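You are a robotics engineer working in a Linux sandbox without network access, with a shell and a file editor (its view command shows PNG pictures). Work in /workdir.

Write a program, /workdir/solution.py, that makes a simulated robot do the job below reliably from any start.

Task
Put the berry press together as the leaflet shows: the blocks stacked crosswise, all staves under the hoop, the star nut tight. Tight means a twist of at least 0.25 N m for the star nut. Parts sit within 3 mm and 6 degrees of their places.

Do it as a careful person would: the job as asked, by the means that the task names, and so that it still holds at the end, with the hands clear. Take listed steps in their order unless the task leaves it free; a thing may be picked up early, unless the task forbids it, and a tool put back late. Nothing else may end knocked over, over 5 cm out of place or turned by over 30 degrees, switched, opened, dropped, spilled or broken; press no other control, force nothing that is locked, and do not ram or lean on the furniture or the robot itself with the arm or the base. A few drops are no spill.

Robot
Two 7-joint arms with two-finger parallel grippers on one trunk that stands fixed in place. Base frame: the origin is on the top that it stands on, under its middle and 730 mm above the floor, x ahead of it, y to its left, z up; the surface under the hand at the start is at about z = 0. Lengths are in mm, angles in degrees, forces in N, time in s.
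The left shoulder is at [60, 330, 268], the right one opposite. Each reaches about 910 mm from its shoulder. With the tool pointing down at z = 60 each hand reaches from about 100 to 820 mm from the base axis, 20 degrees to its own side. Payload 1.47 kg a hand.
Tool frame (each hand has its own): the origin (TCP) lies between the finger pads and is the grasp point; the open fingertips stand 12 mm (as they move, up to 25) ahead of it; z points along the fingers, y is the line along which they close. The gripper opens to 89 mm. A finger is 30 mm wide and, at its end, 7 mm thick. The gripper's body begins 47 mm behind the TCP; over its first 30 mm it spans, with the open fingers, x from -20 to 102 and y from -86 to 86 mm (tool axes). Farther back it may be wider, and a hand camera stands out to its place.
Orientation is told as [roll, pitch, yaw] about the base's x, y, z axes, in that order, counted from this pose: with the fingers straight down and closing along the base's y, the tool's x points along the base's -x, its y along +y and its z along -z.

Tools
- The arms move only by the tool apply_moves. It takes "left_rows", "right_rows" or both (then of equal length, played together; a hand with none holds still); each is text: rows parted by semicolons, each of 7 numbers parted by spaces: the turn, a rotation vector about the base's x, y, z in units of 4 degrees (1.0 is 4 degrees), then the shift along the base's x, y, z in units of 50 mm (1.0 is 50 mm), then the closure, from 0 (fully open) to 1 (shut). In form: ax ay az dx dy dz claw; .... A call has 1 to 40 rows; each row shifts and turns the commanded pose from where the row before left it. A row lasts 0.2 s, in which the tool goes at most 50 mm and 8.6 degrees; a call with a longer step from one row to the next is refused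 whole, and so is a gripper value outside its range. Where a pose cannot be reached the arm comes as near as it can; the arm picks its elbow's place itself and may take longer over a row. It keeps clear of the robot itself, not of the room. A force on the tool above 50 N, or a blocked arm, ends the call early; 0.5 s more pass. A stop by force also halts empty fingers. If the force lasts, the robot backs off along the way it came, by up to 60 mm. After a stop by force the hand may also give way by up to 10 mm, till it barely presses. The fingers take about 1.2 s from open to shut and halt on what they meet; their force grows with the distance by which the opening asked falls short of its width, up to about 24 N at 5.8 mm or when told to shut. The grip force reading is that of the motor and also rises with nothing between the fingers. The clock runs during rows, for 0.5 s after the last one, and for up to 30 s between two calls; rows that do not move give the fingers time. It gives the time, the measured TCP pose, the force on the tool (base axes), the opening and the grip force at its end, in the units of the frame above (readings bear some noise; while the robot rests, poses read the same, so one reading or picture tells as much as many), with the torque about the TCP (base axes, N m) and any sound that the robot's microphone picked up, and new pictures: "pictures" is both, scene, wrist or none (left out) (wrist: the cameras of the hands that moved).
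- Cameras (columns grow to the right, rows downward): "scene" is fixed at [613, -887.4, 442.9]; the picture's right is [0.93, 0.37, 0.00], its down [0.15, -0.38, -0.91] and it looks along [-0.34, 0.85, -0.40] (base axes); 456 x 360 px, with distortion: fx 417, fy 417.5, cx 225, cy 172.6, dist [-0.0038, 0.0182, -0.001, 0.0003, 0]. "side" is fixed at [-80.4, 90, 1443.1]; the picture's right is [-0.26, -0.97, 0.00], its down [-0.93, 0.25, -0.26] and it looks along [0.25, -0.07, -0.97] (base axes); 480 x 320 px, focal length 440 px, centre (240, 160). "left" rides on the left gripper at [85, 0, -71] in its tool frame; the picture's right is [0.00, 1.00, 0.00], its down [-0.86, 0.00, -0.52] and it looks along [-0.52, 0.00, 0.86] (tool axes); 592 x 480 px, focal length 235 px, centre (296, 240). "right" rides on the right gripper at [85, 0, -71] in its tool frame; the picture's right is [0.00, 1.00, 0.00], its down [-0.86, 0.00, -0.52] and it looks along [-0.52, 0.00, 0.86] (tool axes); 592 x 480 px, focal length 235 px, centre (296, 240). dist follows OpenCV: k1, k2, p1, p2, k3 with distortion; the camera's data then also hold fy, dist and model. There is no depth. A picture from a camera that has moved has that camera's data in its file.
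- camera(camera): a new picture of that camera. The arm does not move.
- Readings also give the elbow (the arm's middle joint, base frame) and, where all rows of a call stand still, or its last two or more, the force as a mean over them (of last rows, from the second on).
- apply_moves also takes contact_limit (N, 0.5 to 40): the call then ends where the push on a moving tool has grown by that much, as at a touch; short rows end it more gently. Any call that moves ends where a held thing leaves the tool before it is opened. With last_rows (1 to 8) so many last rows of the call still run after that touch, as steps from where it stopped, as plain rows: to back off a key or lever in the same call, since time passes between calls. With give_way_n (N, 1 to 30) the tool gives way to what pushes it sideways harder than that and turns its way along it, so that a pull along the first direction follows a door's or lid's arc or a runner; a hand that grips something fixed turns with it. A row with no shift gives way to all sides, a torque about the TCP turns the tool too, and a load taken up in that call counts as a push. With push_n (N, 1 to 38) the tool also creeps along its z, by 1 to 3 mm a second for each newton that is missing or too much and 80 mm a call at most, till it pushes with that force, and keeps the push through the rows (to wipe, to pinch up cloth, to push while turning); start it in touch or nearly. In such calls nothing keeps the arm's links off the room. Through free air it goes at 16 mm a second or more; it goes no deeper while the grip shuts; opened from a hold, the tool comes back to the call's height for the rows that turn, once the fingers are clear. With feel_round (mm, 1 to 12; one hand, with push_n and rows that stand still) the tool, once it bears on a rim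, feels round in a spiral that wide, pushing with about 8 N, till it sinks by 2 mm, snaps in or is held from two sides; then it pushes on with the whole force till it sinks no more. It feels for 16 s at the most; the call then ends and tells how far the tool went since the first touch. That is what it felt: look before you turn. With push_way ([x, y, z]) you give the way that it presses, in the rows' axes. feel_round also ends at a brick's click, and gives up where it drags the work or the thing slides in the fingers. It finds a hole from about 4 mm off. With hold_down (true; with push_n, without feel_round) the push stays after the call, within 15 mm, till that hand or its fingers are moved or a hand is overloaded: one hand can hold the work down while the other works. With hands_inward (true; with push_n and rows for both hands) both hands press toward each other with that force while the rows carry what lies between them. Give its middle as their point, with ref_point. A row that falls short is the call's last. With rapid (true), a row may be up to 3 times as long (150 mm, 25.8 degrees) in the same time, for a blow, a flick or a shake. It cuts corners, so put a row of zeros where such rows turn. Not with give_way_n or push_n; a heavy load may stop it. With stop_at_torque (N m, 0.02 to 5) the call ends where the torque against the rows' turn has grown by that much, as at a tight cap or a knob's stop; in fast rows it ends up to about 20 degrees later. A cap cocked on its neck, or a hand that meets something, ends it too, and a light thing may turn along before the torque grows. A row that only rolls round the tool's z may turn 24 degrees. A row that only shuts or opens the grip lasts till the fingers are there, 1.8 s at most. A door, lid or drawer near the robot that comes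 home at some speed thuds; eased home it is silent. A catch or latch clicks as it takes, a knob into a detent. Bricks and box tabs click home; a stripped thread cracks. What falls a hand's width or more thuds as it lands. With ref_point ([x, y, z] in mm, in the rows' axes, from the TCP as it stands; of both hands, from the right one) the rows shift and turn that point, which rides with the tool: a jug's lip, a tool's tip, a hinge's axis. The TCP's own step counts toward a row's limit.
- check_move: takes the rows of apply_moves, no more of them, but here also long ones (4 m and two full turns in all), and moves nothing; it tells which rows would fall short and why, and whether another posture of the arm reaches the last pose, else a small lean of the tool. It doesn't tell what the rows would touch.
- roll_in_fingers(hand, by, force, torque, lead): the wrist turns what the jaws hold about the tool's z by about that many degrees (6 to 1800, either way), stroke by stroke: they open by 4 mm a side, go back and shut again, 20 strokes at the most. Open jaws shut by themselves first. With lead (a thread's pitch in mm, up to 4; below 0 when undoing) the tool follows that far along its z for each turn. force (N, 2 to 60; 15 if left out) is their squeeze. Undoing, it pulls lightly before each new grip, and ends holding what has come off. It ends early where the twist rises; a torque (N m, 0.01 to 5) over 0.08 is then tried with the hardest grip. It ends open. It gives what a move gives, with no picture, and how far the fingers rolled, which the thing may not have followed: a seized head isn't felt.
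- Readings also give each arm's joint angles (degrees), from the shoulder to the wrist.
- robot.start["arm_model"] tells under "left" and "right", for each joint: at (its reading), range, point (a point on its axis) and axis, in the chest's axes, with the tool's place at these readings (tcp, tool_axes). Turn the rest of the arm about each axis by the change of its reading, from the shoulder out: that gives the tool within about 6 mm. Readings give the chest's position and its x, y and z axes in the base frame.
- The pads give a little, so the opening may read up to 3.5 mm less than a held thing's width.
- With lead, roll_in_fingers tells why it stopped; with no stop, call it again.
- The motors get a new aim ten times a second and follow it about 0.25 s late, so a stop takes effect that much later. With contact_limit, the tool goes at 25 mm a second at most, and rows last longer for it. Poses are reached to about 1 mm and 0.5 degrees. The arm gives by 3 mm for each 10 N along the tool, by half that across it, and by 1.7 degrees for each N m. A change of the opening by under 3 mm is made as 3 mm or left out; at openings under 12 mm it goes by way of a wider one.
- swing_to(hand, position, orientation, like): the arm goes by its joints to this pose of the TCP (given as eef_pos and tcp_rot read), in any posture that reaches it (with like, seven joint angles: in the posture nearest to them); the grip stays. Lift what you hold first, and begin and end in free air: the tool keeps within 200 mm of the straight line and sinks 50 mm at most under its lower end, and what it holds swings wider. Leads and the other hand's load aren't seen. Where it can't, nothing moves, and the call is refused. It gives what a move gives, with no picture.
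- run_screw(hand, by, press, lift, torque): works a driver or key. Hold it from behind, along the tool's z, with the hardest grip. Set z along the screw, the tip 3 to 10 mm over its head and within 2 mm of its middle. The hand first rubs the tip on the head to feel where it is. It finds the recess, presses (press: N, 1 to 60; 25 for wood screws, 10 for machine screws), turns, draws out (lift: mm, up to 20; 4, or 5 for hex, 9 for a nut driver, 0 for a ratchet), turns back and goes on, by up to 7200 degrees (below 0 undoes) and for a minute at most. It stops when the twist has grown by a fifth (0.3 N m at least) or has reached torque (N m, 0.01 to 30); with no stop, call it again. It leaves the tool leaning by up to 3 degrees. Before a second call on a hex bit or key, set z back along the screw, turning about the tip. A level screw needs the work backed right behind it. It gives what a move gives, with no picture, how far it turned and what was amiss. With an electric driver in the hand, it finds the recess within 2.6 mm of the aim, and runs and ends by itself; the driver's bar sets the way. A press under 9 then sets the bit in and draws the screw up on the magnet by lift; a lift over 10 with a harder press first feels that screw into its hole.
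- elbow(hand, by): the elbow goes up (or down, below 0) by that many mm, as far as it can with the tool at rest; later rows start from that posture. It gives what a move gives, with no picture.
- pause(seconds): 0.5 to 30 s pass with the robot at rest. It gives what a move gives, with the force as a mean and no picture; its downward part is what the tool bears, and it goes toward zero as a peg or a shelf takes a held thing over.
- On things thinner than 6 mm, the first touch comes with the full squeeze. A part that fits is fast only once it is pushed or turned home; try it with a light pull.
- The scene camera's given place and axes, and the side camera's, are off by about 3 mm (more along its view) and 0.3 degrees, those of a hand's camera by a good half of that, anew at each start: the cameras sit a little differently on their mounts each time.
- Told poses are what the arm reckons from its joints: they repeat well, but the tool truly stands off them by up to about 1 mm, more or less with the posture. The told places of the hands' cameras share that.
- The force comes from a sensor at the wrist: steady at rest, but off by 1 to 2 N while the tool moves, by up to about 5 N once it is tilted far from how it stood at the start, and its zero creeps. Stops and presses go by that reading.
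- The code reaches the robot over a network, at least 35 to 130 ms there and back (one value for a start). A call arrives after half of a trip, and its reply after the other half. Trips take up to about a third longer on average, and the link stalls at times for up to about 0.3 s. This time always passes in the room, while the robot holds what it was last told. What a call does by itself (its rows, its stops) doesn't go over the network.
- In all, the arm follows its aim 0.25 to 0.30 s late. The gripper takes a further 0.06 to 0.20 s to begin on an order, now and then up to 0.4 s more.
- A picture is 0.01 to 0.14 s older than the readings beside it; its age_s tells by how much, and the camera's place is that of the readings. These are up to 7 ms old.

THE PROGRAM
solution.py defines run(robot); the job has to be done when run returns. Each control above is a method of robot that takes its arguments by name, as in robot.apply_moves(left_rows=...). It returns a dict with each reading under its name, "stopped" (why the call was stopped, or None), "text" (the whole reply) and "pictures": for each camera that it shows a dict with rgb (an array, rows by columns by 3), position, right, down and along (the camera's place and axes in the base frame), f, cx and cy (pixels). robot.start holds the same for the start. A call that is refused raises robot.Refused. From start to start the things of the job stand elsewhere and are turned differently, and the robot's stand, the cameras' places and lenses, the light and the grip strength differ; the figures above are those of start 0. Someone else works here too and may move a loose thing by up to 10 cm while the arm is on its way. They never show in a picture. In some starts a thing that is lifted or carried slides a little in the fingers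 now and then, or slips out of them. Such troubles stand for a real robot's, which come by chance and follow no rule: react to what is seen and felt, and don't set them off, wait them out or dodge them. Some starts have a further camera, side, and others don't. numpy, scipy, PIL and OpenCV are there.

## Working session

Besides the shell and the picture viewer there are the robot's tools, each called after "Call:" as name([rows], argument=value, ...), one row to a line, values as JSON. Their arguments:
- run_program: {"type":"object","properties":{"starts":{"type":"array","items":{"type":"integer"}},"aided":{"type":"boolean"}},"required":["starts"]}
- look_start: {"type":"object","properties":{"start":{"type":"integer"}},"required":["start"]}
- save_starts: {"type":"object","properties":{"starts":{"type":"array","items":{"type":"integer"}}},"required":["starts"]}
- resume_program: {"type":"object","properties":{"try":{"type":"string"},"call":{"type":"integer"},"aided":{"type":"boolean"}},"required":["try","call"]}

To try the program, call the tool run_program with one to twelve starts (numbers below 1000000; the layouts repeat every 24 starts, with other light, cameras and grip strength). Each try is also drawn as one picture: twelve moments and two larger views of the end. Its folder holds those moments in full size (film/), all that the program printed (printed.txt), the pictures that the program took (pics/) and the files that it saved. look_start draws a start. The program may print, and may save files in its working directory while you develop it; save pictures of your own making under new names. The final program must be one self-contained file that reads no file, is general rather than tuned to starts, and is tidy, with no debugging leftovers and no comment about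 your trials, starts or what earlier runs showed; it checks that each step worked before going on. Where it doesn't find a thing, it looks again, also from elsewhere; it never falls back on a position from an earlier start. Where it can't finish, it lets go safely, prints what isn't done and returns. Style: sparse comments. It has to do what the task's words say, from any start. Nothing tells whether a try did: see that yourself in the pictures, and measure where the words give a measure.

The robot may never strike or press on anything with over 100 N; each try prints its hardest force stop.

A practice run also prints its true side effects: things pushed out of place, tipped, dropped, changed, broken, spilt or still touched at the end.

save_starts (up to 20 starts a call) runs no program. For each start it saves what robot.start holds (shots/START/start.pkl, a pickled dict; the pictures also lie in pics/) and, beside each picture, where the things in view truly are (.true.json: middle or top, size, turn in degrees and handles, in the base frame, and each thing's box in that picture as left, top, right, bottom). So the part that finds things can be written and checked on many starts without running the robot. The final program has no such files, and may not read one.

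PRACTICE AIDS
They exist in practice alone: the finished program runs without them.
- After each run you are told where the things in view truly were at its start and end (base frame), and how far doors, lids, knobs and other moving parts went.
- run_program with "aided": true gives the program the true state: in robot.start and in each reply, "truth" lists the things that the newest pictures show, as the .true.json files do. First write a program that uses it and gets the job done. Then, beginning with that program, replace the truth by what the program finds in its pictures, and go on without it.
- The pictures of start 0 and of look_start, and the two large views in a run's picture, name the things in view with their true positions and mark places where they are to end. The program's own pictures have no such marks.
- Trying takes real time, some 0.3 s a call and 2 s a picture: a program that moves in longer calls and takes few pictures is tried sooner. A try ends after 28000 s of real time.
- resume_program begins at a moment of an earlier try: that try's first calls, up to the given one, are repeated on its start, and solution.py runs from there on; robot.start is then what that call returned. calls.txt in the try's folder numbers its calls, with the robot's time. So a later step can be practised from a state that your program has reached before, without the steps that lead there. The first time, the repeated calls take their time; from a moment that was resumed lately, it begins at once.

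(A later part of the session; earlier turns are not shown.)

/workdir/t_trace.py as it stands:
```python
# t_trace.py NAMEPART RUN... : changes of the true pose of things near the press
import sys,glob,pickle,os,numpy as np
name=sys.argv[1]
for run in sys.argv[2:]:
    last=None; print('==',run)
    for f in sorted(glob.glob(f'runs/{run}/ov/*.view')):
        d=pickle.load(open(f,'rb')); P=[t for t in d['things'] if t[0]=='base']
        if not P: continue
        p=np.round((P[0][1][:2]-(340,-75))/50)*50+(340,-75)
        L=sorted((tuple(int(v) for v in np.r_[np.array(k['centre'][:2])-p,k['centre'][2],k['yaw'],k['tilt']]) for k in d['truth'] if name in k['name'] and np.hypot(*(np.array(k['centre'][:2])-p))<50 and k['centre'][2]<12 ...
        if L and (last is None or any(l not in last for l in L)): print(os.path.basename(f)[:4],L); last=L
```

Call:
run_program(starts=[0,12,20,11], aided=true)

```text
start 0: the program ran to its end; ended at 2235 s after 2148 calls; force stops 0; side effects: none; picture: runs/039_start0/film.png
truly, at the start (base frame, mm): round strainer middle [360.0, 110.0, 18.0], turned -90.0 degrees; half pressing plate middle [391.0, 260.0, 16.0], turned -90.0 degrees; half pressing plate middle [287.0, 314.0, 16.0], turned -15.0 degrees; press block middle [190.0, 344.0, 21.0], turned 106.0 degrees; press block middle [154.0, 72.0, 18.0], turned -163.0 degrees; press block middle [152.0, -274.0, 18.0], turned -5.0 degrees; press block middle [158.0, -414.0, 18.0], turned 37.0 degrees; red thrust disc middle [377.0, -260.0, 13.0], turned 7.0 degrees; basket stave middle [553.0, 81.0, 10.0], turned -94.0 degrees; basket stave middle [466.0, 19.0, 58.0], turned -119.0 degrees; basket stave middle [537.0, 248.0, 50.0], turned 159.0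 degrees; basket stave middle [542.0, 160.0, 50.0], turned 17.0 degrees; basket stave middle [434.0, 364.0, 50.0], turned 122.0 degrees; basket stave middle [504.0, -102.0, 58.0], turned 34.0 degrees; basket stave middle [482.0, -152.0, 58.0], turned -26.0 degrees; basket stave middle [548.0, -265.0, 6.0], turned -26.0 degrees
truly, at the end (base frame, mm): round strainer middle [340.0, -75.0, 46.0], turned 129.0 degrees; half pressing plate middle [366.0, -75.0, 48.0], turned -88.0 degrees; half pressing plate middle [309.0, -71.0, 66.0], turned 123.0 degrees; press block middle [190.0, 344.0, 21.0], turned 106.0 degrees; press block middle [154.0, 72.0, 18.0], turned -163.0 degrees; press block middle [152.0, -274.0, 18.0], turned -5.0 degrees; press block middle [158.0, -414.0, 18.0], turned 37.0 degrees; red thrust disc middle [377.0, -260.0, 13.0], turned 7.0 degrees; basket stave middle [553.0, 81.0, 10.0], turned -94.0 degrees; basket stave middle [466.0, 19.0, 58.0], turned -119.0 degrees; basket stave middle [537.0, 248.0, 50.0], turned 159.0 degrees; basket stave middle [542.0, 160.0, 50.0], turned 17.0 degrees; basket stave middle [434.0, 364.0, 50.0], turned 122.0 degrees; basket stave middle [504.0, -102.0, 58.0], turned 34.0 degrees; basket stave middle [482.0, -152.0, 58.0], turned -26.0 degrees; basket stave middle [548.0, -265.0, 6.0], turned -26.0 degrees
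ABORT 2 seated, best 2

start 12: the program ran to its end; ended at 408 s after 293 calls; force stops 0; side effects: none; picture: runs/039_start12/film.png
truly, at the start (base frame, mm): round strainer middle [360.0, 110.0, 18.0], turned -90.0 degrees; half pressing plate middle [391.0, 260.0, 16.0], turned -90.0 degrees; half pressing plate middle [306.0, 260.0, 16.0], turned -90.0 degrees; press block middle [67.0, 195.0, 13.0], turned -15.0 degrees; press block middle [182.0, 105.0, 21.0], turned -62.0 degrees; press block middle [120.0, -158.0, 13.0], turned -155.0 degrees; press block middle [249.0, -309.0, 21.0], turned -173.0 degrees; red thrust disc middle [390.0, -245.0, 13.0], turned -90.0 degrees; basket stave middle [506.0, 133.0, 58.0], turned -80.0 degrees; basket stave middle [561.0, 7.0, 14.0], turned 94.0 degrees; basket stave middle [470.0, 193.0, 58.0], turned -90.0 degrees; basket stave middle [506.0, 315.0, 58.0], turned -158.0 degrees; basket stave middle [543.0, 255.0, 50.0], turned 115.0 degrees; basket stave middle [459.0, -53.0, 58.0], turned -95.0 degrees; basket stave middle [501.0, -136.0, 58.0], turned 100.0 degrees; basket stave middle [470.0, -343.0, 58.0], turned -90.0 degrees
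truly, at the end (base frame, mm): round strainer middle [339.0, -75.0, 46.0], turned 129.0 degrees; half pressing plate middle [314.0, -75.0, 48.0], turned 90.0 degrees; half pressing plate middle [368.0, -72.0, 48.0], turned -88.0 degrees; press block middle [67.0, 195.0, 13.0], turned -15.0 degrees; press block middle [182.0, 105.0, 21.0], turned -62.0 degrees; press block middle [120.0, -158.0, 13.0], turned -155.0 degrees; press block middle [249.0, -309.0, 21.0], turned -173.0 degrees; red thrust disc middle [390.0, -245.0, 13.0], turned -90.0 degrees; basket stave middle [506.0, 133.0, 58.0], turned -80.0 degrees; basket stave middle [561.0, 7.0, 14.0], turned 94.0 degrees; basket stave middle [470.0, 193.0, 58.0], turned -90.0 degrees; basket stave middle [506.0, 315.0, 58.0], turned -158.0 degrees; basket stave middle [543.0, 255.0, 50.0], turned 115.0 degrees; basket stave middle [459.0, -53.0, 58.0], turned -95.0 degrees; basket stave middle [501.0, -136.0, 58.0], turned 100.0 degrees; basket stave middle [470.0, -343.0, 58.0], turned -90.0 degrees
ABORT 2 seated, best 2

start 20: the program ran to its end; ended at 746 s after 597 calls; force stops 0; side effects: none; picture: runs/039_start20/film.png
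truly, at the start (base frame, mm): round strainer middle [360.0, 110.0, 18.0], turned -90.0 degrees; half pressing plate middle [391.0, 260.0, 16.0], turned -90.0 degrees; half pressing plate middle [306.0, 260.0, 16.0], turned -90.0 degrees; press block middle [194.0, 316.0, 21.0], turned -71.0 degrees; press block middle [166.0, 108.0, 19.0], turned -129.0 degrees; press block middle [73.0, -161.0, 13.0], turned 116.0 degrees; press block middle [177.0, -376.0, 21.0], turned -48.0 degrees; red thrust disc middle [395.0, -221.0, 13.0], turned 100.0 degrees; basket stave middle [477.0, -29.0, 58.0], turned -72.0 degrees; basket stave middle [508.0, 18.0, 58.0], turned 46.0 degrees; basket stave middle [494.0, 184.0, 58.0], turned 86.0 degrees; basket stave middle [544.0, 158.0, 50.0], turned -16.0 degrees; basket stave middle [542.0, 218.0, 50.0], turned -19.0 degrees; basket stave middle [496.0, -164.0, 58.0], turned 59.0 degrees; basket stave middle [499.0, -110.0, 58.0], turned 158.0 degrees; basket stave middle [502.0, -446.0, 58.0], turned -77.0 degrees
truly, at the end (base frame, mm): round strainer middle [341.0, -75.0, 46.0], turned 128.0 degrees; half pressing plate middle [367.0, -75.0, 48.0], turned -89.0 degrees; half pressing plate middle [314.0, -75.0, 48.0], turned 93.0 degrees; press block middle [194.0, 316.0, 21.0], turned -71.0 degrees; press block middle [166.0, 108.0, 19.0], turned -129.0 degrees; press block middle [73.0, -161.0, 13.0], turned 116.0 degrees; press block middle [177.0, -376.0, 21.0], turned -48.0 degrees; red thrust disc middle [395.0, -221.0, 13.0], turned 100.0 degrees; basket stave middle [477.0, -29.0, 58.0], turned -72.0 degrees; basket stave middle [508.0, 18.0, 58.0], turned 46.0 degrees; basket stave middle [494.0, 184.0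, 58.0], turned 86.0 degrees; basket stave middle [544.0, 158.0, 50.0], turned -16.0 degrees; basket stave middle [542.0, 218.0, 50.0], turned -19.0 degrees; basket stave middle [496.0, -164.0, 58.0], turned 59.0 degrees; basket stave middle [499.0, -110.0, 58.0], turned 158.0 degrees; basket stave middle [502.0, -446.0, 58.0], turned -77.0 degrees
ABORT 2 seated, best 2

start 11: the program ran to its end; ended at 2630 s after 2510 calls; force stops 0; side effects: none; picture: runs/039_start11/film.png
truly, at the start (base frame, mm): round strainer middle [360.0, 110.0, 18.0], turned -90.0 degrees; half pressing plate middle [388.0, 231.0, 16.0], turned 3.0 degrees; half pressing plate middle [297.0, 318.0, 16.0], turned 175.0 degrees; press block middle [130.0, 218.0, 13.0], turned -119.0 degrees; press block middle [163.0, 43.0, 19.0], turned -149.0 degrees; press block middle [200.0, -211.0, 21.0], turned -158.0 degrees; press block middle [191.0, -396.0, 21.0], turned -21.0 degrees; red thrust disc middle [379.0, -272.0, 13.0], turned -101.0 degrees; basket stave middle [533.0, 26.0, 50.0], turned -110.0 degrees; basket stave middle [470.0, 139.0, 58.0], turned -90.0 degrees; basket stave middle [542.0, 235.0, 50.0], turned -173.0 degrees; basket stave middle [536.0, 340.0, 50.0], turned -118.0 degrees; basket stave middle [534.0, 187.0, 50.0], turned 74.0 degrees; basket stave middle [493.0, -48.0, 58.0], turned -145.0 degrees; basket stave middle [561.0, -264.0, 11.0], turned -84.0 degrees; basket stave middle [470.0, -343.0, 58.0], turned -90.0 degrees
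truly, at the end (base frame, mm): round strainer middle [340.0, -75.0, 46.0], turned 128.0 degrees; half pressing plate middle [368.0, -76.0, 48.0], turned -87.0 degrees; half pressing plate middle [316.0, -74.0, 48.0], turned 91.0 degrees; press block middle [320.0, -75.0, 95.0], turned -90.0 degrees; press block middle [340.0, -96.0, 69.0], turned -180.0 degrees; press block middle [340.0, -55.0, 69.0], turned 179.0 degrees; press block middle [360.0, -76.0, 95.0], turned -90.0 degrees; red thrust disc middle [341.0, -76.0, 113.0], turned -89.0 degrees; basket stave middle [533.0, 26.0, 50.0], turned -110.0 degrees; basket stave middle [470.0, 139.0, 58.0], turned -90.0 degrees; basket stave middle [542.0, 235.0, 50.0], turned -173.0 degrees; basket stave middle [536.0, 340.0, 50.0], turned -118.0 degrees; basket stave middle [534.0, 187.0, 50.0], turned 74.0 degrees; basket stave middle [493.0, -48.0, 58.0], turned -145.0 degrees; basket stave middle [561.0, -264.0, 11.0], turned -84.0 degrees; basket stave middle [470.0, -343.0, 58.0], turned -90.0 degrees
ABORT 7 seated, best 7
```

```bash
cd /workdir; cat lg; for r in 039_start12 039_start20; do echo == $r; grep -E "INJECT|PLAN|TROUBLE|LOOSE|CHECK|GONE|CRASH" runs/$r/log.txt | cut -c1-215 | head -42; done
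```

```text
#!/bin/bash
# lg run from to [all]
f=runs/$1/log.txt
if [ -n "$4" ]; then awk -v a=$2 -v b=$3 '$1>=a && $1<=b' $f | cut -c1-200; else awk -v a=${2:-0} -v b=${3:-99999} '$1>=a && $1<=b' $f | grep -v '^.\{15\}       \.' | grep -v "press moved\|CHECK [lr][ei][fg]" | cut -c1-200; fi
== 039_start12
   0     0    0 INJECT plan {0: 0.19, 2: 0.18, np.int64(4): 0.35, np.int64(5): 0.23, 7: 0.67, np.int64(12): 0.12, np.int64(17): 0.9, 18: 0.86, 19: 0.0}
  51    52   45    CHECK right hand would fall short: row 1 (row 1: joint 2, 7 at its end (1 is at the shoulder); short by 7.0 mm and 9.0 degrees; another posture of the arm reaches the last pose)
  62    74   64    CHECK left hand would fall short: row 1 (row 1: joint 7 at its end (1 is at the shoulder); short by 72.0 mm and 13.0 degrees; another posture of the arm reaches the last pose)
  73    84   74    CHECK left hand would fall short: row 1 (row 1: joint 1, 7 at its end (1 is at the shoulder); short by 8.0 mm and 10.0 degrees; another posture of the arm reaches the last pose)
 101   124  167 PLAN strainer 0.2s strainer (360.0 110.9 17.4) y-0.0 t0.0 sc0.76L left final to (340.1 -73.8 40.2) gap 20.1 5.5 cost 3.4 0.0 4.0 w 21 op 43 33 tilt 30 29
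 115   180  220 INJECT drop strainer share 0.19 (339.9 -74.0 171.5)
 118   184  223 TROUBLE injected drop
 157   220  263 PLAN half plates 0.4s half plate (391.0 261.1 15.9) y-90.0 t0.0 sc0.79L left final to (339.9 -74.3 49.9) gap 15.9 3.0 cost 0.8 0.0 8.3 w 48.3 op 70.3 60.3 tilt 0 0
 177   256  311   CHECK half plate (315.4 -74.8 47.5) y89.3 t0.2 sc0.47L seated (0.9 0.7) ERR(0.4 0.2 -0.5) true y89.0 t0 
 177   256  311 PLAN half plates 0.1s half plate (306.0 261.2 16.0) y-89.9 t0.0 sc0.77L right final to (340.6 -74.0 49.9) gap 30.0 3.0 cost 0.9 0.0 8.2 w 48.3 op 70.3 60.3 tilt 0 0
 191   282  339 INJECT drop half plate share 0.18 (366.1 -73.4 156.8)
 194   286  344 TROUBLE injected drop
 239   327  390      half plate (367.3 -70.8 48.1) y-87.0 t0.0 sc0.62L LOOSE ERR(0.3 0.2 0.1) true y-86.0 t0 
 239   327  390 PLAN drag 0.0s half plate (367.3 -70.8 48.1) y-87.0 t0.0 sc0.62L right (339.7 -74.1 49.9) gap 6.9
 249   345  429 TROUBLE the right hand did not get through
 249   345  429 PLAN drag 0.0s half plate (367.7 -72.5 47.3) y-90.0 t0.4 sc0.63L right (339.7 -74.1 49.9) gap 7.2
 250   346  430 TROUBLE the right hand did not get through
 250   346  430 PLAN drag 0.0s half plate (367.7 -72.5 47.6) y-90.0 t0.0 sc0.63L right (339.7 -74.1 49.9) gap 7.2
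 260   361  468 TROUBLE the right hand did not get through
 260   361  468 PLAN drag 0.0s half plate (367.6 -72.2 47.7) y-89.8 t0.3 sc0.62L right (339.7 -74.1 49.9) gap 7.1
 261   362  469 TROUBLE the right hand did not get through
 261   362  469 PLAN drag 0.0s half plate (367.6 -72.2 47.6) y-89.8 t0.0 sc0.62L right (339.7 -74.1 49.9) gap 7.1
 271   376  505 TROUBLE the right hand did not get through
 271   376  505 PLAN drag 0.0s half plate (367.6 -72.3 47.2) y-90.2 t0.5 sc0.61L right (339.7 -74.1 49.9) gap 7.1
 272   378  506 TROUBLE the right hand did not get through
 272   378  506 PLAN drag 0.0s half plate (367.6 -72.3 47.6) y-90.2 t0.0 sc0.61L right (339.7 -74.1 49.9) gap 7.1
 282   392  541 TROUBLE the right hand did not get through
 282   392  541 PLAN drag 0.0s half plate (368.1 -72.4 47.3) y-90.0 t0.6 sc0.62L right (339.7 -74.1 49.9) gap 7.7
 283   393  542 TROUBLE the right hand did not get through
 283   393  542 PLAN drag 0.0s half plate (368.2 -72.4 47.6) y-90.0 t0.0 sc0.62L right (339.7 -74.1 49.9) gap 7.7
 293   408  574 TROUBLE the right hand did not get through
== 039_start20
   0     0    0 INJECT plan {0: 0.12, 2: 0.52, np.int64(4): 0.41, np.int64(5): 0.07, 7: 0.1, np.int64(9): 0.99, np.int64(15): 0.69, 18: 0.45, 19: 0.64}
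  42    39   36    CHECK right hand would fall short: row 1 (row 1: the arm would meet the robot's body; short by 34.0 mm and 5.0 degrees; another posture of the arm reaches the last pose)
  50    50   45    CHECK right hand would fall short: row 1 (row 1: joint 2, 7 at its end (1 is at the shoulder); short by 6.0 mm and 8.0 degrees; another posture of the arm reaches the last pose)
  64    78   66    CHECK left hand would fall short: row 1 (row 1: joint 7 at its end (1 is at the shoulder); short by 71.0 mm and 13.0 degrees; another posture of the arm reaches the last pose)
  75    89   76    CHECK left hand would fall short: row 1 (row 1: joint 1, 7 at its end (1 is at the shoulder); short by 7.0 mm and 9.0 degrees; another posture of the arm reaches the last pose)
 108   143  182 PLAN strainer 0.1s strainer (359.6 110.4 17.1) y0.2 t0.0 sc0.80L left final to (339.4 -74.9 40.2) gap 20.5 5.5 cost 3.4 0.0 4.0 w 21 op 43 33 tilt 30 30
 122   200  234 INJECT drop strainer share 0.12 (339.6 -75.2 174.5)
 125   204  238 TROUBLE injected drop
 164   242  278 PLAN half plates 0.3s half plate (390.7 260.2 15.7) y-90.3 t0.0 sc0.83L left final to (339.0 -74.8 49.9) gap 15.8 3.0 cost 0.8 0.0 8.2 w 48.3 op 70.3 60.3 tilt 0 0
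 184   280  324   CHECK half plate (365.3 -76.0 48.1) y-88.7 t0.1 sc0.51L seated (0.6 1.2) ERR(-0.7 -1.0 0.1) true y-90.0 t0 
 184   280  324 PLAN half plates 0.1s half plate (305.8 260.4 15.7) y-90.0 t0.0 sc0.78L right final to (339.6 -75.8 49.9) gap 30.0 3.0 cost 0.9 0.0 8.8 w 48.3 op 70.3 60.3 tilt 0 0
 198   308  353 INJECT drop half plate share 0.52 (313.9 -76.2 121.4)
 201   311  357 TROUBLE injected drop
 243   353  405      half plate (312.4 -78.2 56.6) y105.2 t20.5 sc0.69 LOOSE ERR(-1.6 -0.2 -0.4) true y105.0 t22 
 243   353  409 PLAN half plates 3.4s half plate (312.4 -78.2 56.6) y105.2 t20.5 sc0.69 left final to (339.1 -74.8 49.9) gap 0.3 2.1 cost 27.7 9.0 14.1 w 48.3 op 70.3 60.3 tilt 21 12
 253   374  433 TROUBLE could not make out or take hold of: half plate
 278   406  461   GONE ['half plate (312.4 -79.7 56.2) y105.0 t21.0 sc0.64']
 285   413  469    CHECK right hand would fall short: row 1 (row 1: joint 2, 7 at its end (1 is at the shoulder); short by 14.0 mm and 66.0 degrees; another posture of the arm reaches the last pose)
 293   423  479      half plate (311.2 -76.1 51.1) y92.4 t7.2 sc0.63 LOOSE ERR(-2.8 -1.1 3.1) true y93.0 t0 
 293   423  487 PLAN failed half plates could not make out or take hold of: half plate
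 293   423  487 TROUBLE could not make out or take hold of: half plate
 331   463  522      half plate (311.0 -76.2 51.2) y92.2 t7.2 sc0.63 LOOSE ERR(-3.0 -1.2 3.2) true y93.0 t0 
 331   463  529 PLAN failed half plates could not make out or take hold of: half plate
 331   463  529 TROUBLE could not make out or take hold of: half plate
 369   504  563      half plate (311.0 -76.2 51.2) y92.6 t7.4 sc0.64 LOOSE ERR(-3.0 -1.2 3.2) true y93.0 t0 
 369   504  570 PLAN failed half plates could not make out or take hold of: half plate
 369   504  570 TROUBLE could not make out or take hold of: half plate
 407   544  614      half plate (311.1 -76.3 51.4) y92.6 t7.6 sc0.63 LOOSE ERR(-2.9 -1.3 3.4) true y93.0 t0 
 407   544  621 PLAN failed half plates could not make out or take hold of: half plate
 407   544  621 TROUBLE could not make out or take hold of: half plate
 445   586  664      half plate (311.0 -76.3 51.4) y92.7 t7.7 sc0.63 LOOSE ERR(-3.0 -1.3 3.4) true y93.0 t0 
 445   586  671 PLAN failed half plates could not make out or take hold of: half plate
 445   586  671 TROUBLE could not make out or take hold of: half plate
 483   626  716      half plate (311.1 -76.5 51.4) y92.5 t7.8 sc0.63 LOOSE ERR(-2.9 -1.5 3.4) true y93.0 t0 
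 483   626  724 PLAN failed half plates could not make out or take hold of: half plate
 483   626  724 TROUBLE could not make out or take hold of: half plate
 521   666  766      half plate (311.0 -76.3 51.4) y92.5 t7.9 sc0.62 LOOSE ERR(-3.0 -1.3 3.4) true y93.0 t0 
 521   666  773 PLAN failed half plates could not make out or take hold of: half plate
 521   666  773 TROUBLE could not make out or take hold of: half plate
 559   706  818      half plate (311.1 -76.3 51.5) y92.6 t8.1 sc0.63 LOOSE ERR(-2.9 -1.3 3.5) true y93.0 t0 
 559   706  825 PLAN failed half plates could not make out or take hold of: half plate
 559   706  825 TROUBLE could not make out or take hold of: half plate
```

```bash
cd /workdir && ./lg 039_start12 239 262 all; for r in 039_start0 039_start11; do echo == $r; grep -E "INJECT|PLAN|TROUBLE|LOOSE|CHECK [^lr]|CRASH|missing \[\(" runs/$r/log.txt | cut -c1-200 | sed -n 2,200p | awk 'NR<=26'; done
```

```text
 239   327  389 AUDIT 5
 239   327  389    press moved (-0.9 -0.1 0.0) 0.08 (339.7 -74.1 7.9 -0.0 0.1 -0.1)
 239   327  389    refine half plate (314.0 -75.2 47.5) y90.6 t0.2 sc0.61L moved (-0.5 0.2 -0.0) 1.4 ERR(0.0 -0.2 -0.5) true y90.0 t0 True
 239   327  390      half plate (367.3 -70.8 48.1) y-87.0 t0.0 sc0.62L LOOSE ERR(0.3 0.2 0.1) true y-86.0 t0 
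 239   327  390 SURVEY  ['(-0.6 -0.3 0.8 -0.5 2.3 0.8)', '(-0.4 -2.6 0.1 0.4 -0.1 0.1)'] missing []
 239   327  390      half plate (367.3 -70.8 48.1) y-87.0 t0.0 sc0.62L ERR(0.3 0.2 0.1) true y-86.0 t0
 239   327  390 PLAN drag 0.0s half plate (367.3 -70.8 48.1) y-87.0 t0.0 sc0.62L right (339.7 -74.1 49.9) gap 6.9
 240   330  392       . apply r (340.4 -22.7 220.3) (0.1 23.3 90.1) F (-0.5 0.2 -0.7) op 28.4 j7 108 
 241   332  394       . swing r (371.9 -70.3 211.5) (0.1 -0.1 -177.0) F (-0.1 -0.2 0.2) op 28.4 j7 36 
 244   336  398       . apply r (371.3 -70.9 134.0) (0.1 -0.1 -177.1) F (0.0 0.0 0.1) op 28.4 j7 37 
 245   336  399    refine half plate (367.5 -70.0 47.6) y-87.0 t0.0 sc0.63L moved (0.2 0.9 0.0) 0.0 ERR(0.5 1.0 -0.4) true y-86.0 t0 
 246   339  402       . apply r (372.1 -69.6 84.1) (0.1 -0.1 -177.1) F (0.0 -0.1 0.2) op 28.4 j7 37 
 247   341  406       . apply r (372.0 -69.8 81.4) (0.0 -0.1 -177.1) F (0.0 -0.1 0.4) op 28.4 j7 37 stopped in row 4 (right hand): TOUCH
 248   343  425       . apply r (371.7 -72.7 81.2) (-0.3 0.3 -180.0) F (0.9 0.9 5.3) op 28.7 j7 40 
 249   345  429       . apply r (370.1 -73.4 128.2) (-0.1 0.1 -180.0) F (-0.2 0.0 -0.1) op 28.4 j7 39 
 249   345  429 TROUBLE the right hand did not get through
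 249   345  429 PLAN drag 0.0s half plate (367.7 -72.5 47.3) y-90.0 t0.4 sc0.63L right (339.7 -74.1 49.9) gap 7.2
 250   346  430       . apply r (370.3 -73.9 190.0) (-0.1 0.0 -180.0) F (0.0 0.0 0.0) op 28.4 j7 39 
 250   346  430 TROUBLE the right hand did not get through
 250   346  430 PLAN drag 0.0s half plate (367.7 -72.5 47.6) y-90.0 t0.0 sc0.63L right (339.7 -74.1 49.9) gap 7.2
 251   347  431       . apply r (370.3 -73.9 190.0) (-0.1 0.0 -180.0) F (0.1 0.0 0.2) op 28.4 j7 39 
 252   348  432       . swing r (371.6 -72.7 211.9) (-0.1 0.1 180.0) F (0.2 0.3 -0.2) op 28.4 j7 39 
 255   352  436       . apply r (371.9 -72.5 133.4) (-0.1 0.0 -180.0) F (-0.1 -0.1 0.1) op 28.4 j7 39 
 256   352  436    refine half plate (367.2 -70.4 47.6) y-87.5 t0.0 sc0.62L moved (-0.5 0.9 -0.0) 2.5 ERR(0.2 0.6 -0.4) true y-87.0 t0 
 257   355  438       . apply r (371.0 -69.9 83.2) (-0.1 0.0 -177.4) F (0.0 0.1 0.3) op 28.4 j7 37 
 258   356  444       . apply r (371.4 -69.8 81.2) (-0.1 0.0 -177.5) F (0.0 0.1 0.4) op 28.4 j7 37 stopped in row 4 (right hand): TOUCH
 259   359  464       . apply r (371.7 -72.4 81.3) (-0.3 0.1 -179.8) F (0.3 1.5 4.9) op 28.7 j7 39 
 260   361  468       . apply r (369.5 -74.5 128.3) (-0.4 0.2 -179.8) F (-0.1 0.1 0.1) op 28.4 j7 39 
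 260   361  468 TROUBLE the right hand did not get through
 260   361  468 PLAN drag 0.0s half plate (367.6 -72.2 47.7) y-89.8 t0.3 sc0.62L right (339.7 -74.1 49.9) gap 7.1
 261   362  469       . apply r (369.7 -74.3 189.5) (0.1 0.0 -179.8) F (0.2 -0.4 0.1) op 28.4 j7 39 
 261   362  469 TROUBLE the right hand did not get through
 261   362  469 PLAN drag 0.0s half plate (367.6 -72.2 47.6) y-89.8 t0.0 sc0.62L right (339.7 -74.1 49.9) gap 7.1
 262   363  470       . apply r (369.9 -74.1 189.5) (0.1 0.0 -179.8) F (-0.1 -0.1 0.0) op 28.4 j7 39 
== 039_start0
 100   128  177 PLAN strainer 0.1s strainer (360.6 109.8 17.3) y0.1 t0.0 sc0.74L left final to (340.4 -75.5 40.3) gap 20.6 5.5 cost 3.4 0.0 4.0 w 21 op 43 33 tilt 30 29
 114   185  229 INJECT drop strainer share 0.04 (340.6 -75.4 176.5)
 117   190  233 TROUBLE injected drop
 156   231  275 PLAN half plates 0.2s half plate (391.5 259.9 15.9) y-90.0 t0.0 sc0.84L left final to (340.8 -75.3 49.9) gap 17.3 3.0 cost 0.8 0.0 8.2 w 48.3 op 70.3 60.3 tilt 0 0
 176   270  322   CHECK half plate (365.6 -75.4 47.3) y-87.3 t0.2 sc0.52L seated (0.4 2.5) ERR(-0.4 -0.4 -0.7) true y-88.0 t0 
 176   270  322 PLAN half plates 0.1s half plate (287.7 314.0 15.8) y-14.6 t0.0 sc0.76L right final to (339.6 -75.5 49.9) gap 10.2 3.0 cost 3.1 0.0 8.2 w 48.3 op 70.3 60.3 tilt 0 0
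 190   297  352 INJECT drop half plate share 0.02 (313.7 -75.9 174.1)
 193   302  362 TROUBLE injected drop
 393   493  565 SURVEY  ['(-1.0 0.6 1.7 -3.7 0.8 1.0)', '(0.5 1.4 -1.6 1.8 -1.5 -1.0)'] missing [('half plate', 1)]
 393   493  565 PLAN failed half plates could not make out or take hold of: a part
 393   493  565 TROUBLE could not make out or take hold of: a part
 588   682  796 SURVEY  ['(-1.0 0.6 1.7 -3.7 0.8 1.0)', '(0.5 1.4 -1.6 1.8 -1.5 -1.0)'] missing [('half plate', 1)]
 588   682  796 PLAN failed half plates could not make out or take hold of: a part
 588   682  796 TROUBLE could not make out or take hold of: a part
 783   876 1030 SURVEY  ['(-1.0 0.6 1.7 -3.7 0.8 1.0)', '(0.5 1.4 -1.6 1.8 -1.5 -1.0)'] missing [('half plate', 1)]
 783   876 1030 PLAN failed half plates could not make out or take hold of: a part
 783   876 1030 TROUBLE could not make out or take hold of: a part
 978  1067 1260 SURVEY  ['(-1.0 0.6 1.7 -3.7 0.8 1.0)', '(0.5 1.4 -1.6 1.8 -1.5 -1.0)'] missing [('half plate', 1)]
 978  1067 1260 PLAN failed half plates could not make out or take hold of: a part
 978  1067 1260 TROUBLE could not make out or take hold of: a part
1173  1256 1495 SURVEY  ['(-1.0 0.6 1.7 -3.7 0.8 1.0)', '(0.5 1.4 -1.6 1.8 -1.5 -1.0)'] missing [('half plate', 1)]
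1173  1256 1495 PLAN failed half plates could not make out or take hold of: a part
1173  1256 1495 TROUBLE could not make out or take hold of: a part
1368  1455 1736 SURVEY  ['(-1.0 0.6 1.7 -3.7 0.8 1.0)', '(0.5 1.4 -1.6 1.8 -1.5 -1.0)'] missing [('half plate', 1)]
1368  1455 1736 PLAN failed half plates could not make out or take hold of: a part
1368  1455 1736 TROUBLE could not make out or take hold of: a part
== 039_start11
 175   209  269 PLAN strainer 0.1s strainer (359.6 109.4 17.0) y0.2 t0.0 sc0.69L left final to (339.5 -76.1 40.1) gap 20.7 5.5 cost 3.4 0.0 4.0 w 21 op 43 33 tilt 30 29
 189   252  311 INJECT drop strainer share 0.60 (339.5 -75.3 160.8)
 192   256  314 TROUBLE injected drop
 232   294  353 PLAN half plates 0.3s half plate (387.6 230.6 15.6) y2.8 t0.0 sc0.66L right final to (339.7 -76.6 49.9) gap 30.0 3.0 cost 1.4 0.0 8.2 w 48.3 op 70.3 60.3 tilt 0 0
 251   330  401   CHECK half plate (366.9 -76.0 47.8) y-91.3 t0.2 sc0.52L seated (1.3 1.3) ERR(-0.1 -1.0 -0.2) true y-91.0 t0 
 251   330  401 PLAN half plates 0.1s half plate (296.1 318.1 15.8) y174.7 t0.0 sc0.63L left final to (339.9 -76.1 49.9) gap 10.2 3.0 cost 6.9 0.0 8.3 w 48.3 op 70.3 60.3 tilt 0 0
 265   356  429 INJECT drop half plate share 0.03 (314.3 -75.9 172.8)
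 268   360  433 TROUBLE injected drop
 308   400  474      half plate (315.2 -91.2 60.8) y133.8 t4.3 sc0.67 LOOSE ERR(-0.8 -2.2 -1.2) true y134.0 t4 
 308   400  474 PLAN half plates 0.2s half plate (315.2 -91.2 60.8) y133.8 t4.3 sc0.67 right final to (339.6 -76.8 49.9) gap 8.3 3.0 cost 4.4 0.0 8.2 w 48.3 op 70.3 60.3 tilt 4 0
 326   431  522   CHECK half plate (314.9 -75.8 47.7) y90.5 t0.2 sc0.50L seated (1.1 0.6) ERR(-1.1 -1.8 -0.3) true y91.0 t0 
 326   431  525 PLAN lower blocks 3.4s block (162.2 42.9 17.3) y30.9 t172.1 sc0.61 left final to (339.7 -97.2 71.1) gap 9.6 8.4 cost 4.6 0.0 2.6 w 74 op 89.0 86 tilt 13 15
 340   459  556 INJECT drop block share 0.15 (339.8 -97.4 167.2)
 343   464  560 TROUBLE injected drop
 387   506  607      block (335.8 -102.2 67.8) y-11.1 t0.0 sc0.76L LOOSE ERR(-0.2 -1.2 -1.2) true y169.0 t0 
 387   506  608 PLAN lower blocks 1.0s block (335.8 -102.2 67.8) y-11.1 t0.0 sc0.76L right final to (339.6 -97.8 71.1) gap 10.4 11.8 cost 3.0 1.5 2.0 w 74 op 89.0 86 tilt 15 15
 408   541  669   CHECK block (339.3 -97.1 68.7) y0.2 t0.3 sc0.58L seated (0.4 0.4) ERR(-0.7 -1.1 -0.3) true y-180.0 t0 
 408   541  671 PLAN lower blocks 2.2s block (129.9 219.2 12.9) y60.9 t0.0 sc0.66L right final to (339.6 -55.3 71.1) gap 9.8 5.3 cost 5.7 0.0 5.3 w 74 op 89.0 86 tilt 30 30
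 419   555  683 TROUBLE no clear way for the right arm
 419   555  685 PLAN lower blocks 2.3s block (199.4 -212.3 21.0) y-158.6 t0.0 sc0.58L left final to (339.6 -55.3 71.1) gap 6.0 7.7 cost 10.0 0.0 2.2 w 74 op 89.0 86 tilt 14 15
 430   568  699 TROUBLE no clear way for the left arm
 430   568  701 PLAN lower blocks 2.3s block (199.4 -212.3 21.0) y-158.6 t0.0 sc0.58L right final to (339.6 -55.3 71.1) gap 12.7 5.3 cost 9.9 0.0 5.3 w 74 op 89.0 86 tilt 29 30
 440   590  731 TROUBLE the right hand did not get through
 458   606  753 PLAN lower blocks 2.2s block (199.5 -211.9 21.0) y21.5 t0.0 sc0.73L right final to (339.6 -55.3 71.1) gap 12.6 5.3 cost 9.9 0.0 5.3 w 74 op 89.0 86 tilt 29 30
 476   640  805   CHECK block (340.3 -56.3 68.5) y-0.6 t0.1 sc0.50L seated (1.4 0.4) ERR(0.3 -1.3 -0.5) true y179.0 t0 
 476   640  806 PLAN upper blocks 1.0s block (129.9 219.2 12.9) y-119.1 t0.0 sc0.66L left final to (319.2 -75.9 97.1) gap 11.3 7.4 cost 10.6 0.0 4.4 w 74 op 89.0 86 tilt 30 30
```

```bash
cd /workdir && grep -E "INJECT|PLAN|TROUBLE|LOOSE|CHECK [^lr]|CRASH|missing \[\(" runs/039_start11/log.txt | cut -c1-200 | sed -n 28,48p; ./lg 039_start11 430 441 all | tail -7; python3 t_trace.py disc 039_start11; python3 t_trace.py plate 039_start0; grep -n "AUDIT" runs/039_start0/log.txt | head -3;  grep -n "AUDIT" runs/039_start11/log.txt | sed -n 4,8p
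```

```text
 490   667  837 INJECT drop block share 0.93 (319.6 -76.4 110.0)
 500   678  866   CHECK block (318.7 -75.3 94.9) y-90.4 t0.1 sc0.47L seated (0.5 0.3) ERR(-0.3 -0.3 -0.1) true y-90.0 t0 
 500   678  867 PLAN upper blocks 0.9s block (190.4 -397.0 21.0) y159.2 t0.0 sc0.78L right ASIDE to (224.8 94.6 20.8) gap 13.8 28.4 cost 4.9 1.8 4.4 w 22 op 44 34 tilt 29 30
 521   718  930   CHECK block (224.7 94.4 20.9) y-120.5 t0.0 sc0.61L aside  ERR(0.7 -0.6 -0.1) true y60.0 t0 
 521   718  931 PLAN upper blocks 0.1s block (224.7 94.4 20.9) y-120.5 t0.0 sc0.61L right final to (360.4 -75.0 97.1) gap 13.0 13.4 cost 1.2 0.0 0.7 w 74 op 89.0 86 tilt 0 0
 540   749  976   CHECK block (359.5 -77.2 94.5) y-90.5 t0.2 sc0.52L seated (1.4 0.5) ERR(-0.5 -1.2 -0.5) true y-90.0 t0 
 540   749  977 PLAN thrust disc 0.1s thrust disc (378.3 -273.3 12.8) y-0.0 t0.0 sc0.88L right final to (339.7 -76.5 112.6) gap 11.5 7.2 cost 0.8 0.0 0.5 w 58 op 80 70 tilt 0 0
 553   770 1007 INJECT drop thrust disc share 0.07 (339.4 -76.4 172.7)
 556   774 1011 TROUBLE injected drop
 755   964 1258 SURVEY  ['(0.5 -0.1 -1.6 1.3 -0.9 0.4)', '(-2.8 0.8 -0.8 0.2 -1.7 2.2)'] missing [('thrust disc', 1)]
 755   964 1258 PLAN failed thrust disc could not make out or take hold of: a part
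 755   964 1258 TROUBLE could not make out or take hold of: a part
 950  1153 1496 SURVEY  ['(0.5 -0.1 -1.6 1.3 -0.9 0.4)', '(-2.8 0.8 -0.8 0.2 -1.7 2.2)'] missing [('thrust disc', 1)]
 950  1153 1496 PLAN failed thrust disc could not make out or take hold of: a part
 950  1153 1496 TROUBLE could not make out or take hold of: a part
1145  1332 1723 SURVEY  ['(0.5 -0.1 -1.6 1.3 -0.9 0.4)', '(-2.8 0.8 -0.8 0.2 -1.7 2.2)'] missing [('thrust disc', 1)]
1145  1332 1723 PLAN failed thrust disc could not make out or take hold of: a part
1145  1332 1723 TROUBLE could not make out or take hold of: a part
1340  1521 1956 SURVEY  ['(0.5 -0.1 -1.6 1.3 -0.9 0.4)', '(-2.8 0.8 -0.8 0.2 -1.7 2.2)'] missing [('thrust disc', 1)]
1340  1521 1956 PLAN failed thrust disc could not make out or take hold of: a part
1340  1521 1956 TROUBLE could not make out or take hold of: a part
 437   582  715    refine block (199.6 -211.4 20.9) y21.6 t0.0 sc0.70L moved (0.2 0.9 -0.0) 0.2 ERR(-0.4 -0.4 -0.1) true y-158.0 t0 
 438   586  718       . apply r (197.6 -204.8 33.4) (0.0 -29.8 -68.6) F (-0.1 0.3 0.1) op 88.8 j7 -24 
 439   588  726       . apply r (197.5 -204.8 33.6) (-0.1 -29.7 -68.5) F (-0.1 0.2 0.5) op 74.0 j7 -24 
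 440   590  731       . apply r (197.0 -204.7 140.7) (0.2 -29.8 -68.3) F (-0.2 0.1 0.4) op 25.2 j7 -35 stopped in row 9 (right hand): the held thing left the tool
 440   590  731 TROUBLE the right hand did not get through
 441   591  732       . apply r (197.0 -204.6 140.8) (0.1 -29.8 -68.3) F (0.0 0.1 0.0) op 0.0 j7 -35 
 441   591  732 FIND [array([ 199.6 , -211.05,  128.13])]
== 039_start11
0561 [(1, -1, 113, -89, 0)]
== 039_start0
0171 [(25, 1, 72, -90, 0)]
0176 [(26, 0, 48, -88, 0)]
0199 [(-31, 4, 66, 123, 90), (26, 0, 48, -88, 0)]
105: 156   231  274 AUDIT 5
167: 234   344  408 AUDIT 5
259: 464   564  643 AUDIT 5
466: 596   812 1058 AUDIT 5
562: 826  1034 1341 AUDIT 5
642:1021  1219 1574 AUDIT 5
722:1216  1404 1801 AUDIT 5
802:1411  1590 2034 AUDIT 5
```

```bash
cd /workdir && cat src/d_vision.py | sed -n 95,291p; sed -n 60,121p src/c_shapes.py
```

```text
    points, tangents = points.astype(np.float32), tangents.astype(np.float32)
    for view in views:
        camera = view.pose
        R, ray = camera.R.astype(np.float32), points - camera.t.astype(np.float32)
        x, y, z = (ray @ R).T
        z = np.maximum(z, 1)
        u, v = x / z * view.f + np.float32(view.centre[0] + 0.5), y / z * view.f + np.float32(view.centre[1] + 0.5)
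        rows, columns = view.free.shape
        i = np.flatnonzero((u > 0) & (u < columns) & (v > 0) & (v < rows) & (z < 520))
        i = i[view.free[v[i].astype(int), u[i].astype(int)]]
        if faces is not None:
            first, second = np.einsum('nkj,nj->kn', faces[i], ray[i]) < 0
            i = i[np.where(smooth[i], first ^ second, first | second)]
        a, b, c = (tangents[i] @ R).T
        direction = np.arctan2(b - y[i] / z[i] * c, a - x[i] / z[i] * c)
        total[i] += view.edges[np.rint(direction * (BINS / np.pi)).astype(int) % BINS, v[i].astype(int), u[i].astype(int)]
        seen[i] += 1
    return total / 255, seen


def rough_scores(views, shape, t, R, stride=1):
    pick = slice(None, None, stride)
    scores = []
    for k in range(0, len(t), 2000):
        back = R[k:k + 2000].transpose(0, 2, 1).astype(np.float32)
        points, tangents = shape.points[pick] @ back + t[k:k + 2000, None], shape.tangents[pick] @ back
        faces = shape.faces[pick].reshape(-1, 3).astype(np.float32) @ back
        smooth = np.tile(shape.smooth[pick], len(back))
        total, seen = support(views, points.reshape(-1, 3), tangents.reshape(-1, 3), faces.reshape(-1, 2, 3), smooth)
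        size = points.shape[1]
        scores.append(total.reshape(-1, size).sum(1) / (seen.reshape(-1, size).sum(1) + size / 4))
    return np.concatenate(scores) if scores else np.empty(0)


def hidden(eyes, points, things):
    """Which of the points the things hide from the eye that goes with each."""
    result = np.zeros(len(points), bool)
    for thing in things:
        start, way = thing.pose.local(points), (eyes - points) @ thing.pose.R
        way = np.where(np.abs(way) < 1e-6, 1e-6, way)
        for middle, half in thing.shape.solids:
            a, b = (middle - half - start) / way, (middle + half - start) / way
            near, far = np.minimum(a, b).max(1), np.maximum(a, b).min(1)
            result |= (near < far) & (far > 0.01) & (near < 1)
    return result


def around(thing, others):
    return [o for o in others if o is not thing and norm(o.pose.t - thing.pose.t) < 220 + o.shape.radius]


class Match:
    """A thing's edge points that the views should show, and the picture edges found next to them."""

    def __init__(self, thing, views, others=()):
        self.thing, self.views = thing, views
        shape, pose = thing.shape, thing.pose
        points, faces = pose(shape.points), shape.faces @ pose.R.T
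        self.cameras = [view.pose for view in views]
        chosen = []
        for k, (view, camera) in enumerate(zip(views, self.cameras)):
            facing = np.einsum('nkj,nj->nk', faces, unit(camera.t - points))
            ok = view.shows(points) & np.where(shape.smooth, facing.prod(1) < 0, facing.max(1) > 0.05)
            ok &= np.abs(np.sum(unit(camera.t - points) * (shape.tangents @ pose.R.T), 1)) < 0.96
            chosen.append(np.c_[np.full(ok.sum(), k), np.flatnonzero(ok)])
        self.view, self.index = np.concatenate(chosen).T
        eyes = np.array([camera.t for camera in self.cameras])
        clear = ~hidden(eyes[self.view], points[self.index], around(thing, others) + [thing] * (shape is NUT))
        self.view, self.index = self.view[clear], self.index[clear]

    def measure(self, span):
        """Seeks the edges up to span pixels off; sets their offsets, weights and pull on the points."""
        shape, pose = self.thing.shape, self.thing.pose
        R = np.array([camera.R for camera in self.cameras])[self.view]
        f = vec(*(view.f for view in self.views))[self.view, None]
        self.points = pose(shape.points[self.index])
        self.local = p = np.einsum('nj,njk->nk', self.points - np.array([c.t for c in self.cameras])[self.view], R)
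        t = np.einsum('nj,njk->nk', shape.tangents[self.index] @ pose.R.T, R)
        xy = p[:, :2] / p[:, 2:]
        along = unit(t[:, :2] - xy * t[:, 2:])
        across = along[:, ::-1] * (-1, 1)
        self.local_pull = np.c_[across, -np.sum(across * xy, 1)] * f / p[:, 2:]
        self.pull = np.einsum('njk,nk->nj', R, self.local_pull)
        steps = np.arange(-int(2 * span) - 4, int(2 * span) + 5) / 2
        spots = f * xy + np.array([view.centre for view in self.views])[self.view]
        grid = spots[:, None, None] + vec(-1.5, 0, 1.5)[:, None, None] * along[:, None, None] + steps[:, None] * across[:, None, None]
        grid = grid.astype(np.float32)
        patch = np.empty((len(p), 3, len(steps), 3), np.float32)
        for k in np.unique(self.view):
            mine = self.view == k
            strip = cv2.remap(self.views[k].image, grid[mine].reshape(mine.sum(), -1, 2), None, cv2.INTER_LINEAR)
            patch[mine] = strip.reshape(mine.sum(), 3, -1, 3)
        profile = patch.mean(1)
        slope = np.sum(((profile[:, 3:] - profile[:, :-3]) / 1.5) ** 2, 2)
        drift = np.sum(((patch[:, 2] - patch[:, 0]) / 3) ** 2, 2)[:, 2:-3]
        before, peak, after = slope[:, :-2], slope[:, 1:-1], slope[:, 2:]
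        offsets = steps[2:-3] + 0.25 + 0.25 * np.clip((after - before) / (2 * peak - before - after + 1e-6), -1, 1)
        quality = peak / (peak + 4 * drift + NOISE ** 2) * ((peak >= before) & (peak > after))
        liking = quality * (peak + 1) ** 0.1 / (1 + (offsets / (0.6 * span)) ** 2)
        best = np.arange(len(p)), liking.argmax(1)
        self.offset, self.quality = offsets[best], quality[best]
        self.weight = self.quality / (1 + (self.offset / (0.4 * span)) ** 2) ** (1 if span > 2.5 else 2)
        self.closeness = (quality / (1 + (offsets / 1.1) ** 4)).max(1)
        return self

    def jacobian(self):
        return np.c_[self.pull, np.radians(np.cross(self.points - self.thing.pose.t, self.pull))]

    @property
    def score(self):
        return self.closeness.sum() / (len(self.closeness) + 15)

    def score_across(self, axis):
        """The score of those edges that a shift across this axis would move."""
        weights = 1 - (unit(self.pull) @ axis) ** 2
        return weights @ self.closeness / (weights.sum() + 1)

    @property
    def coverage(self):
        return len(self.index) / np.sum(~self.thing.shape.smooth)


ANY = vec(20, 20, 20, 20, 20, 20)
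LEVEL = vec(20, 20, 5, 0.01, 0.01, 20)
SLIDING = vec(3, 3, 0.01, 0.01, 0.01, 1)
EDGE_SPREAD = 1.0


def fit(thing, views, others=(), spread=ANY, spans=(6, 6, 4, 4, 3, 2, 2), axes=np.eye(3)):
    """Moves the thing onto its edges, as far as the spread (mm and degrees about the axes) lets it."""
    origin, frame = thing.pose, np.kron(np.eye(2), axes)
    prior = frame @ np.diag(spread ** -2.0) @ frame.T
    for k, span in enumerate(spans):
        if k % 3 == 0:
            match = Match(thing, views, others)
        if len(match.index) < 10:
            break
        J, weight = match.measure(span).jacobian(), match.weight / EDGE_SPREAD ** 2
        moved = np.r_[thing.pose.t - origin.t, rotvec(thing.pose.R @ origin.R.T)]
        step = np.linalg.solve(J.T * weight @ J + prior + 0.02 * np.eye(6), J.T * weight @ match.offset - prior @ moved)
        thing.pose = Pose(thing.pose.t + step[:3], from_rotvec(step[3:]) @ thing.pose.R)
    return rate(thing, views, others)


def rate(thing, views, others=()):
    match = Match(thing, views, others)
    thing.score = match.measure(2).score * tint(thing, views, others) if len(match.index) else 0.0
    return match


def tint(thing, views, others):
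    """How well the thing's inside has its colour in the pictures."""
    if thing.shape.colour is None:
        return 1.0
    points, eyes, places, colours = thing.pose(thing.shape.core[::7]), [], [], []
    for view in views:
        shown = points[view.shows(points)]
        eyes.append(np.broadcast_to(view.pose.t, shown.shape))
        places.append(shown)
        colours.append(view.colours(shown) / view.mount.white)
    open_to_view = ~hidden(np.concatenate(eyes), np.concatenate(places), around(thing, others))
    return min(1.0, thing.shape.colour(*np.concatenate(colours)[open_to_view].T))


def calibrate(things, views, others, spreads):
    """Fits the things and the cameras' mounts together."""
    mounts = list({id(view.mount): view.mount for view in views}.values())
    owner = np.array([mounts.index(view.mount) for view in views])
    prior = np.concatenate([Mount.SPREAD] * len(mounts) + spreads) ** -2.0
    for span in (5, 4, 3, 3, 2, 2, 2):
        H, g = np.diag(prior), np.zeros(len(prior))
        g[:6 * len(mounts)] = -prior[:6 * len(mounts)] * np.concatenate([m.error for m in mounts])
        for k, thing in enumerate(things, len(mounts)):
            match = Match(thing, views, others)
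            if not len(match.index):
                continue
            J = np.zeros((len(match.index), len(prior)))
            J[:, 6 * k:6 * k + 6] = match.measure(span).jacobian()
            camera = -np.c_[match.local_pull, np.radians(np.cross(match.local, match.local_pull))]
            for m in range(len(mounts)):
                J[:, 6 * m:6 * m + 6] = camera * (owner[match.view] == m)[:, None]
            H += J.T * match.weight @ J
            g += J.T * match.weight @ match.offset
        steps = np.linalg.solve(H, g).reshape(-1, 6)
        for mount, step in zip(mounts, steps):
            mount.error += step
        for thing, step in zip(things, steps[len(mounts):]):
            thing.pose = Pose(thing.pose.t + step[:3], from_rotvec(step[3:]) @ thing.pose.R)


def balance(views, mat):
    """Takes the grey mat as each camera's white."""
    points = mat.pose(vec(*itertools.product(range(-140, 141, 20), range(-400, 401, 20), [MAT])))
    for mount in {view.mount for view in views}:
        colours = np.concatenate([view.colours(points[view.shows(points)]) for view in views if view.mount is mount]) + 1
        shares = colours / colours.mean(1, keepdims=True)
        mount.white = np.median(shares[np.ptp(shares, axis=1) < 0.35], 0)
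    def middle(self):
        return (self.skin.min(0) + self.skin.max(0)) / 2

    def radius(self):
        return norm(self.skin - self.middle).max()

    def core(self):
        """Points a little under the skin."""
        inside = self.middle + np.clip(self.skin - self.middle, -self.inset, self.inset)
        return inside[::1 + len(inside) // 300]

    def inset(self):
        return np.maximum(np.ptp(self.skin, axis=0) / 2 - 3, 0)

    def box(self, size, step=7.0, skin_step=4.0, rounding=0.6):
        self.half = vec(*size) / 2
        x, y, z = self.half - rounding
        corners = oblong(x, y)
        self.outline(corners, z, step).outline(corners, -z, step, up=-EZ)
        for corner in corners:
            self.line(corner - z * EZ, corner + z * EZ, np.diag(np.sign(corner))[:2], step)
        x, y, z = self.half
        return self.pad(oblong(x, y), -z, z, skin_step).solid(x, y, -z, z)


def wooden(low, high, r, g, b):
    hue = np.degrees(np.arctan2(g - b, r - g))
    return np.sum((hue > low) & (hue < high) & (r - b > 0.07 * (r + g + b))) / (0.9 * len(r) + 1)


def colourless(r, g, b):
    return np.sum(np.abs(r - b) < 0.1 * (r + g + b + 30)) / (0.42 * len(r) + 1)


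def oblong(x, y):
    return vec((x, y, 0), (-x, y, 0), (-x, -y, 0), (x, -y, 0))


def circle(radius, first=0.0, last=360.0, step=5.0):
    count = max(12, int(np.radians(abs(last - first)) * radius / step))
    return polar(radius, np.linspace(first, last, count, endpoint=abs(last - first) < 360))


def make_press():
    press = Shape('base', convincing=0.3)
    press.outline(circle(79.1, step=8), RING_TOP, 8).outline(polar(54.2, np.arange(360, 0, -18)), RING_TOP, 9)
    for k in range(10):
        slot = flat(0, 0, 0, 36 * k)(oblong(6.35, 15.9)[::-1] + SLOT_RADIUS * EX)
        press.outline(slot, RING_TOP, 7)
    press.outline(circle(97.2, -168, 168, 8), 41.2, 8, closed=False)
    press.outline(circle(91.7, 168, -168, 8), 41.2, 8, closed=False)
    for side in (-1, 1):
        wall = oblong(12, 2) + vec(-109, 15.5 * side, 0)
        press.outline(wall, 41.2, 4).pad(wall, 25, 42)
    press.wall(circle(4.9), 50, SPINDLE_TOP - 2, 8).outline(circle(4.8), SPINDLE_TOP).pad(circle(5), SLOT_FLOOR, SPINDLE_TOP)
    press.pad(circle(97), 10, SLOT_FLOOR).rings((54, 62, 70, 79, 92, 97), RING_TOP).rings((54, 97), 36)
    return press.solid(68, 68, 15, SLOT_FLOOR)
```

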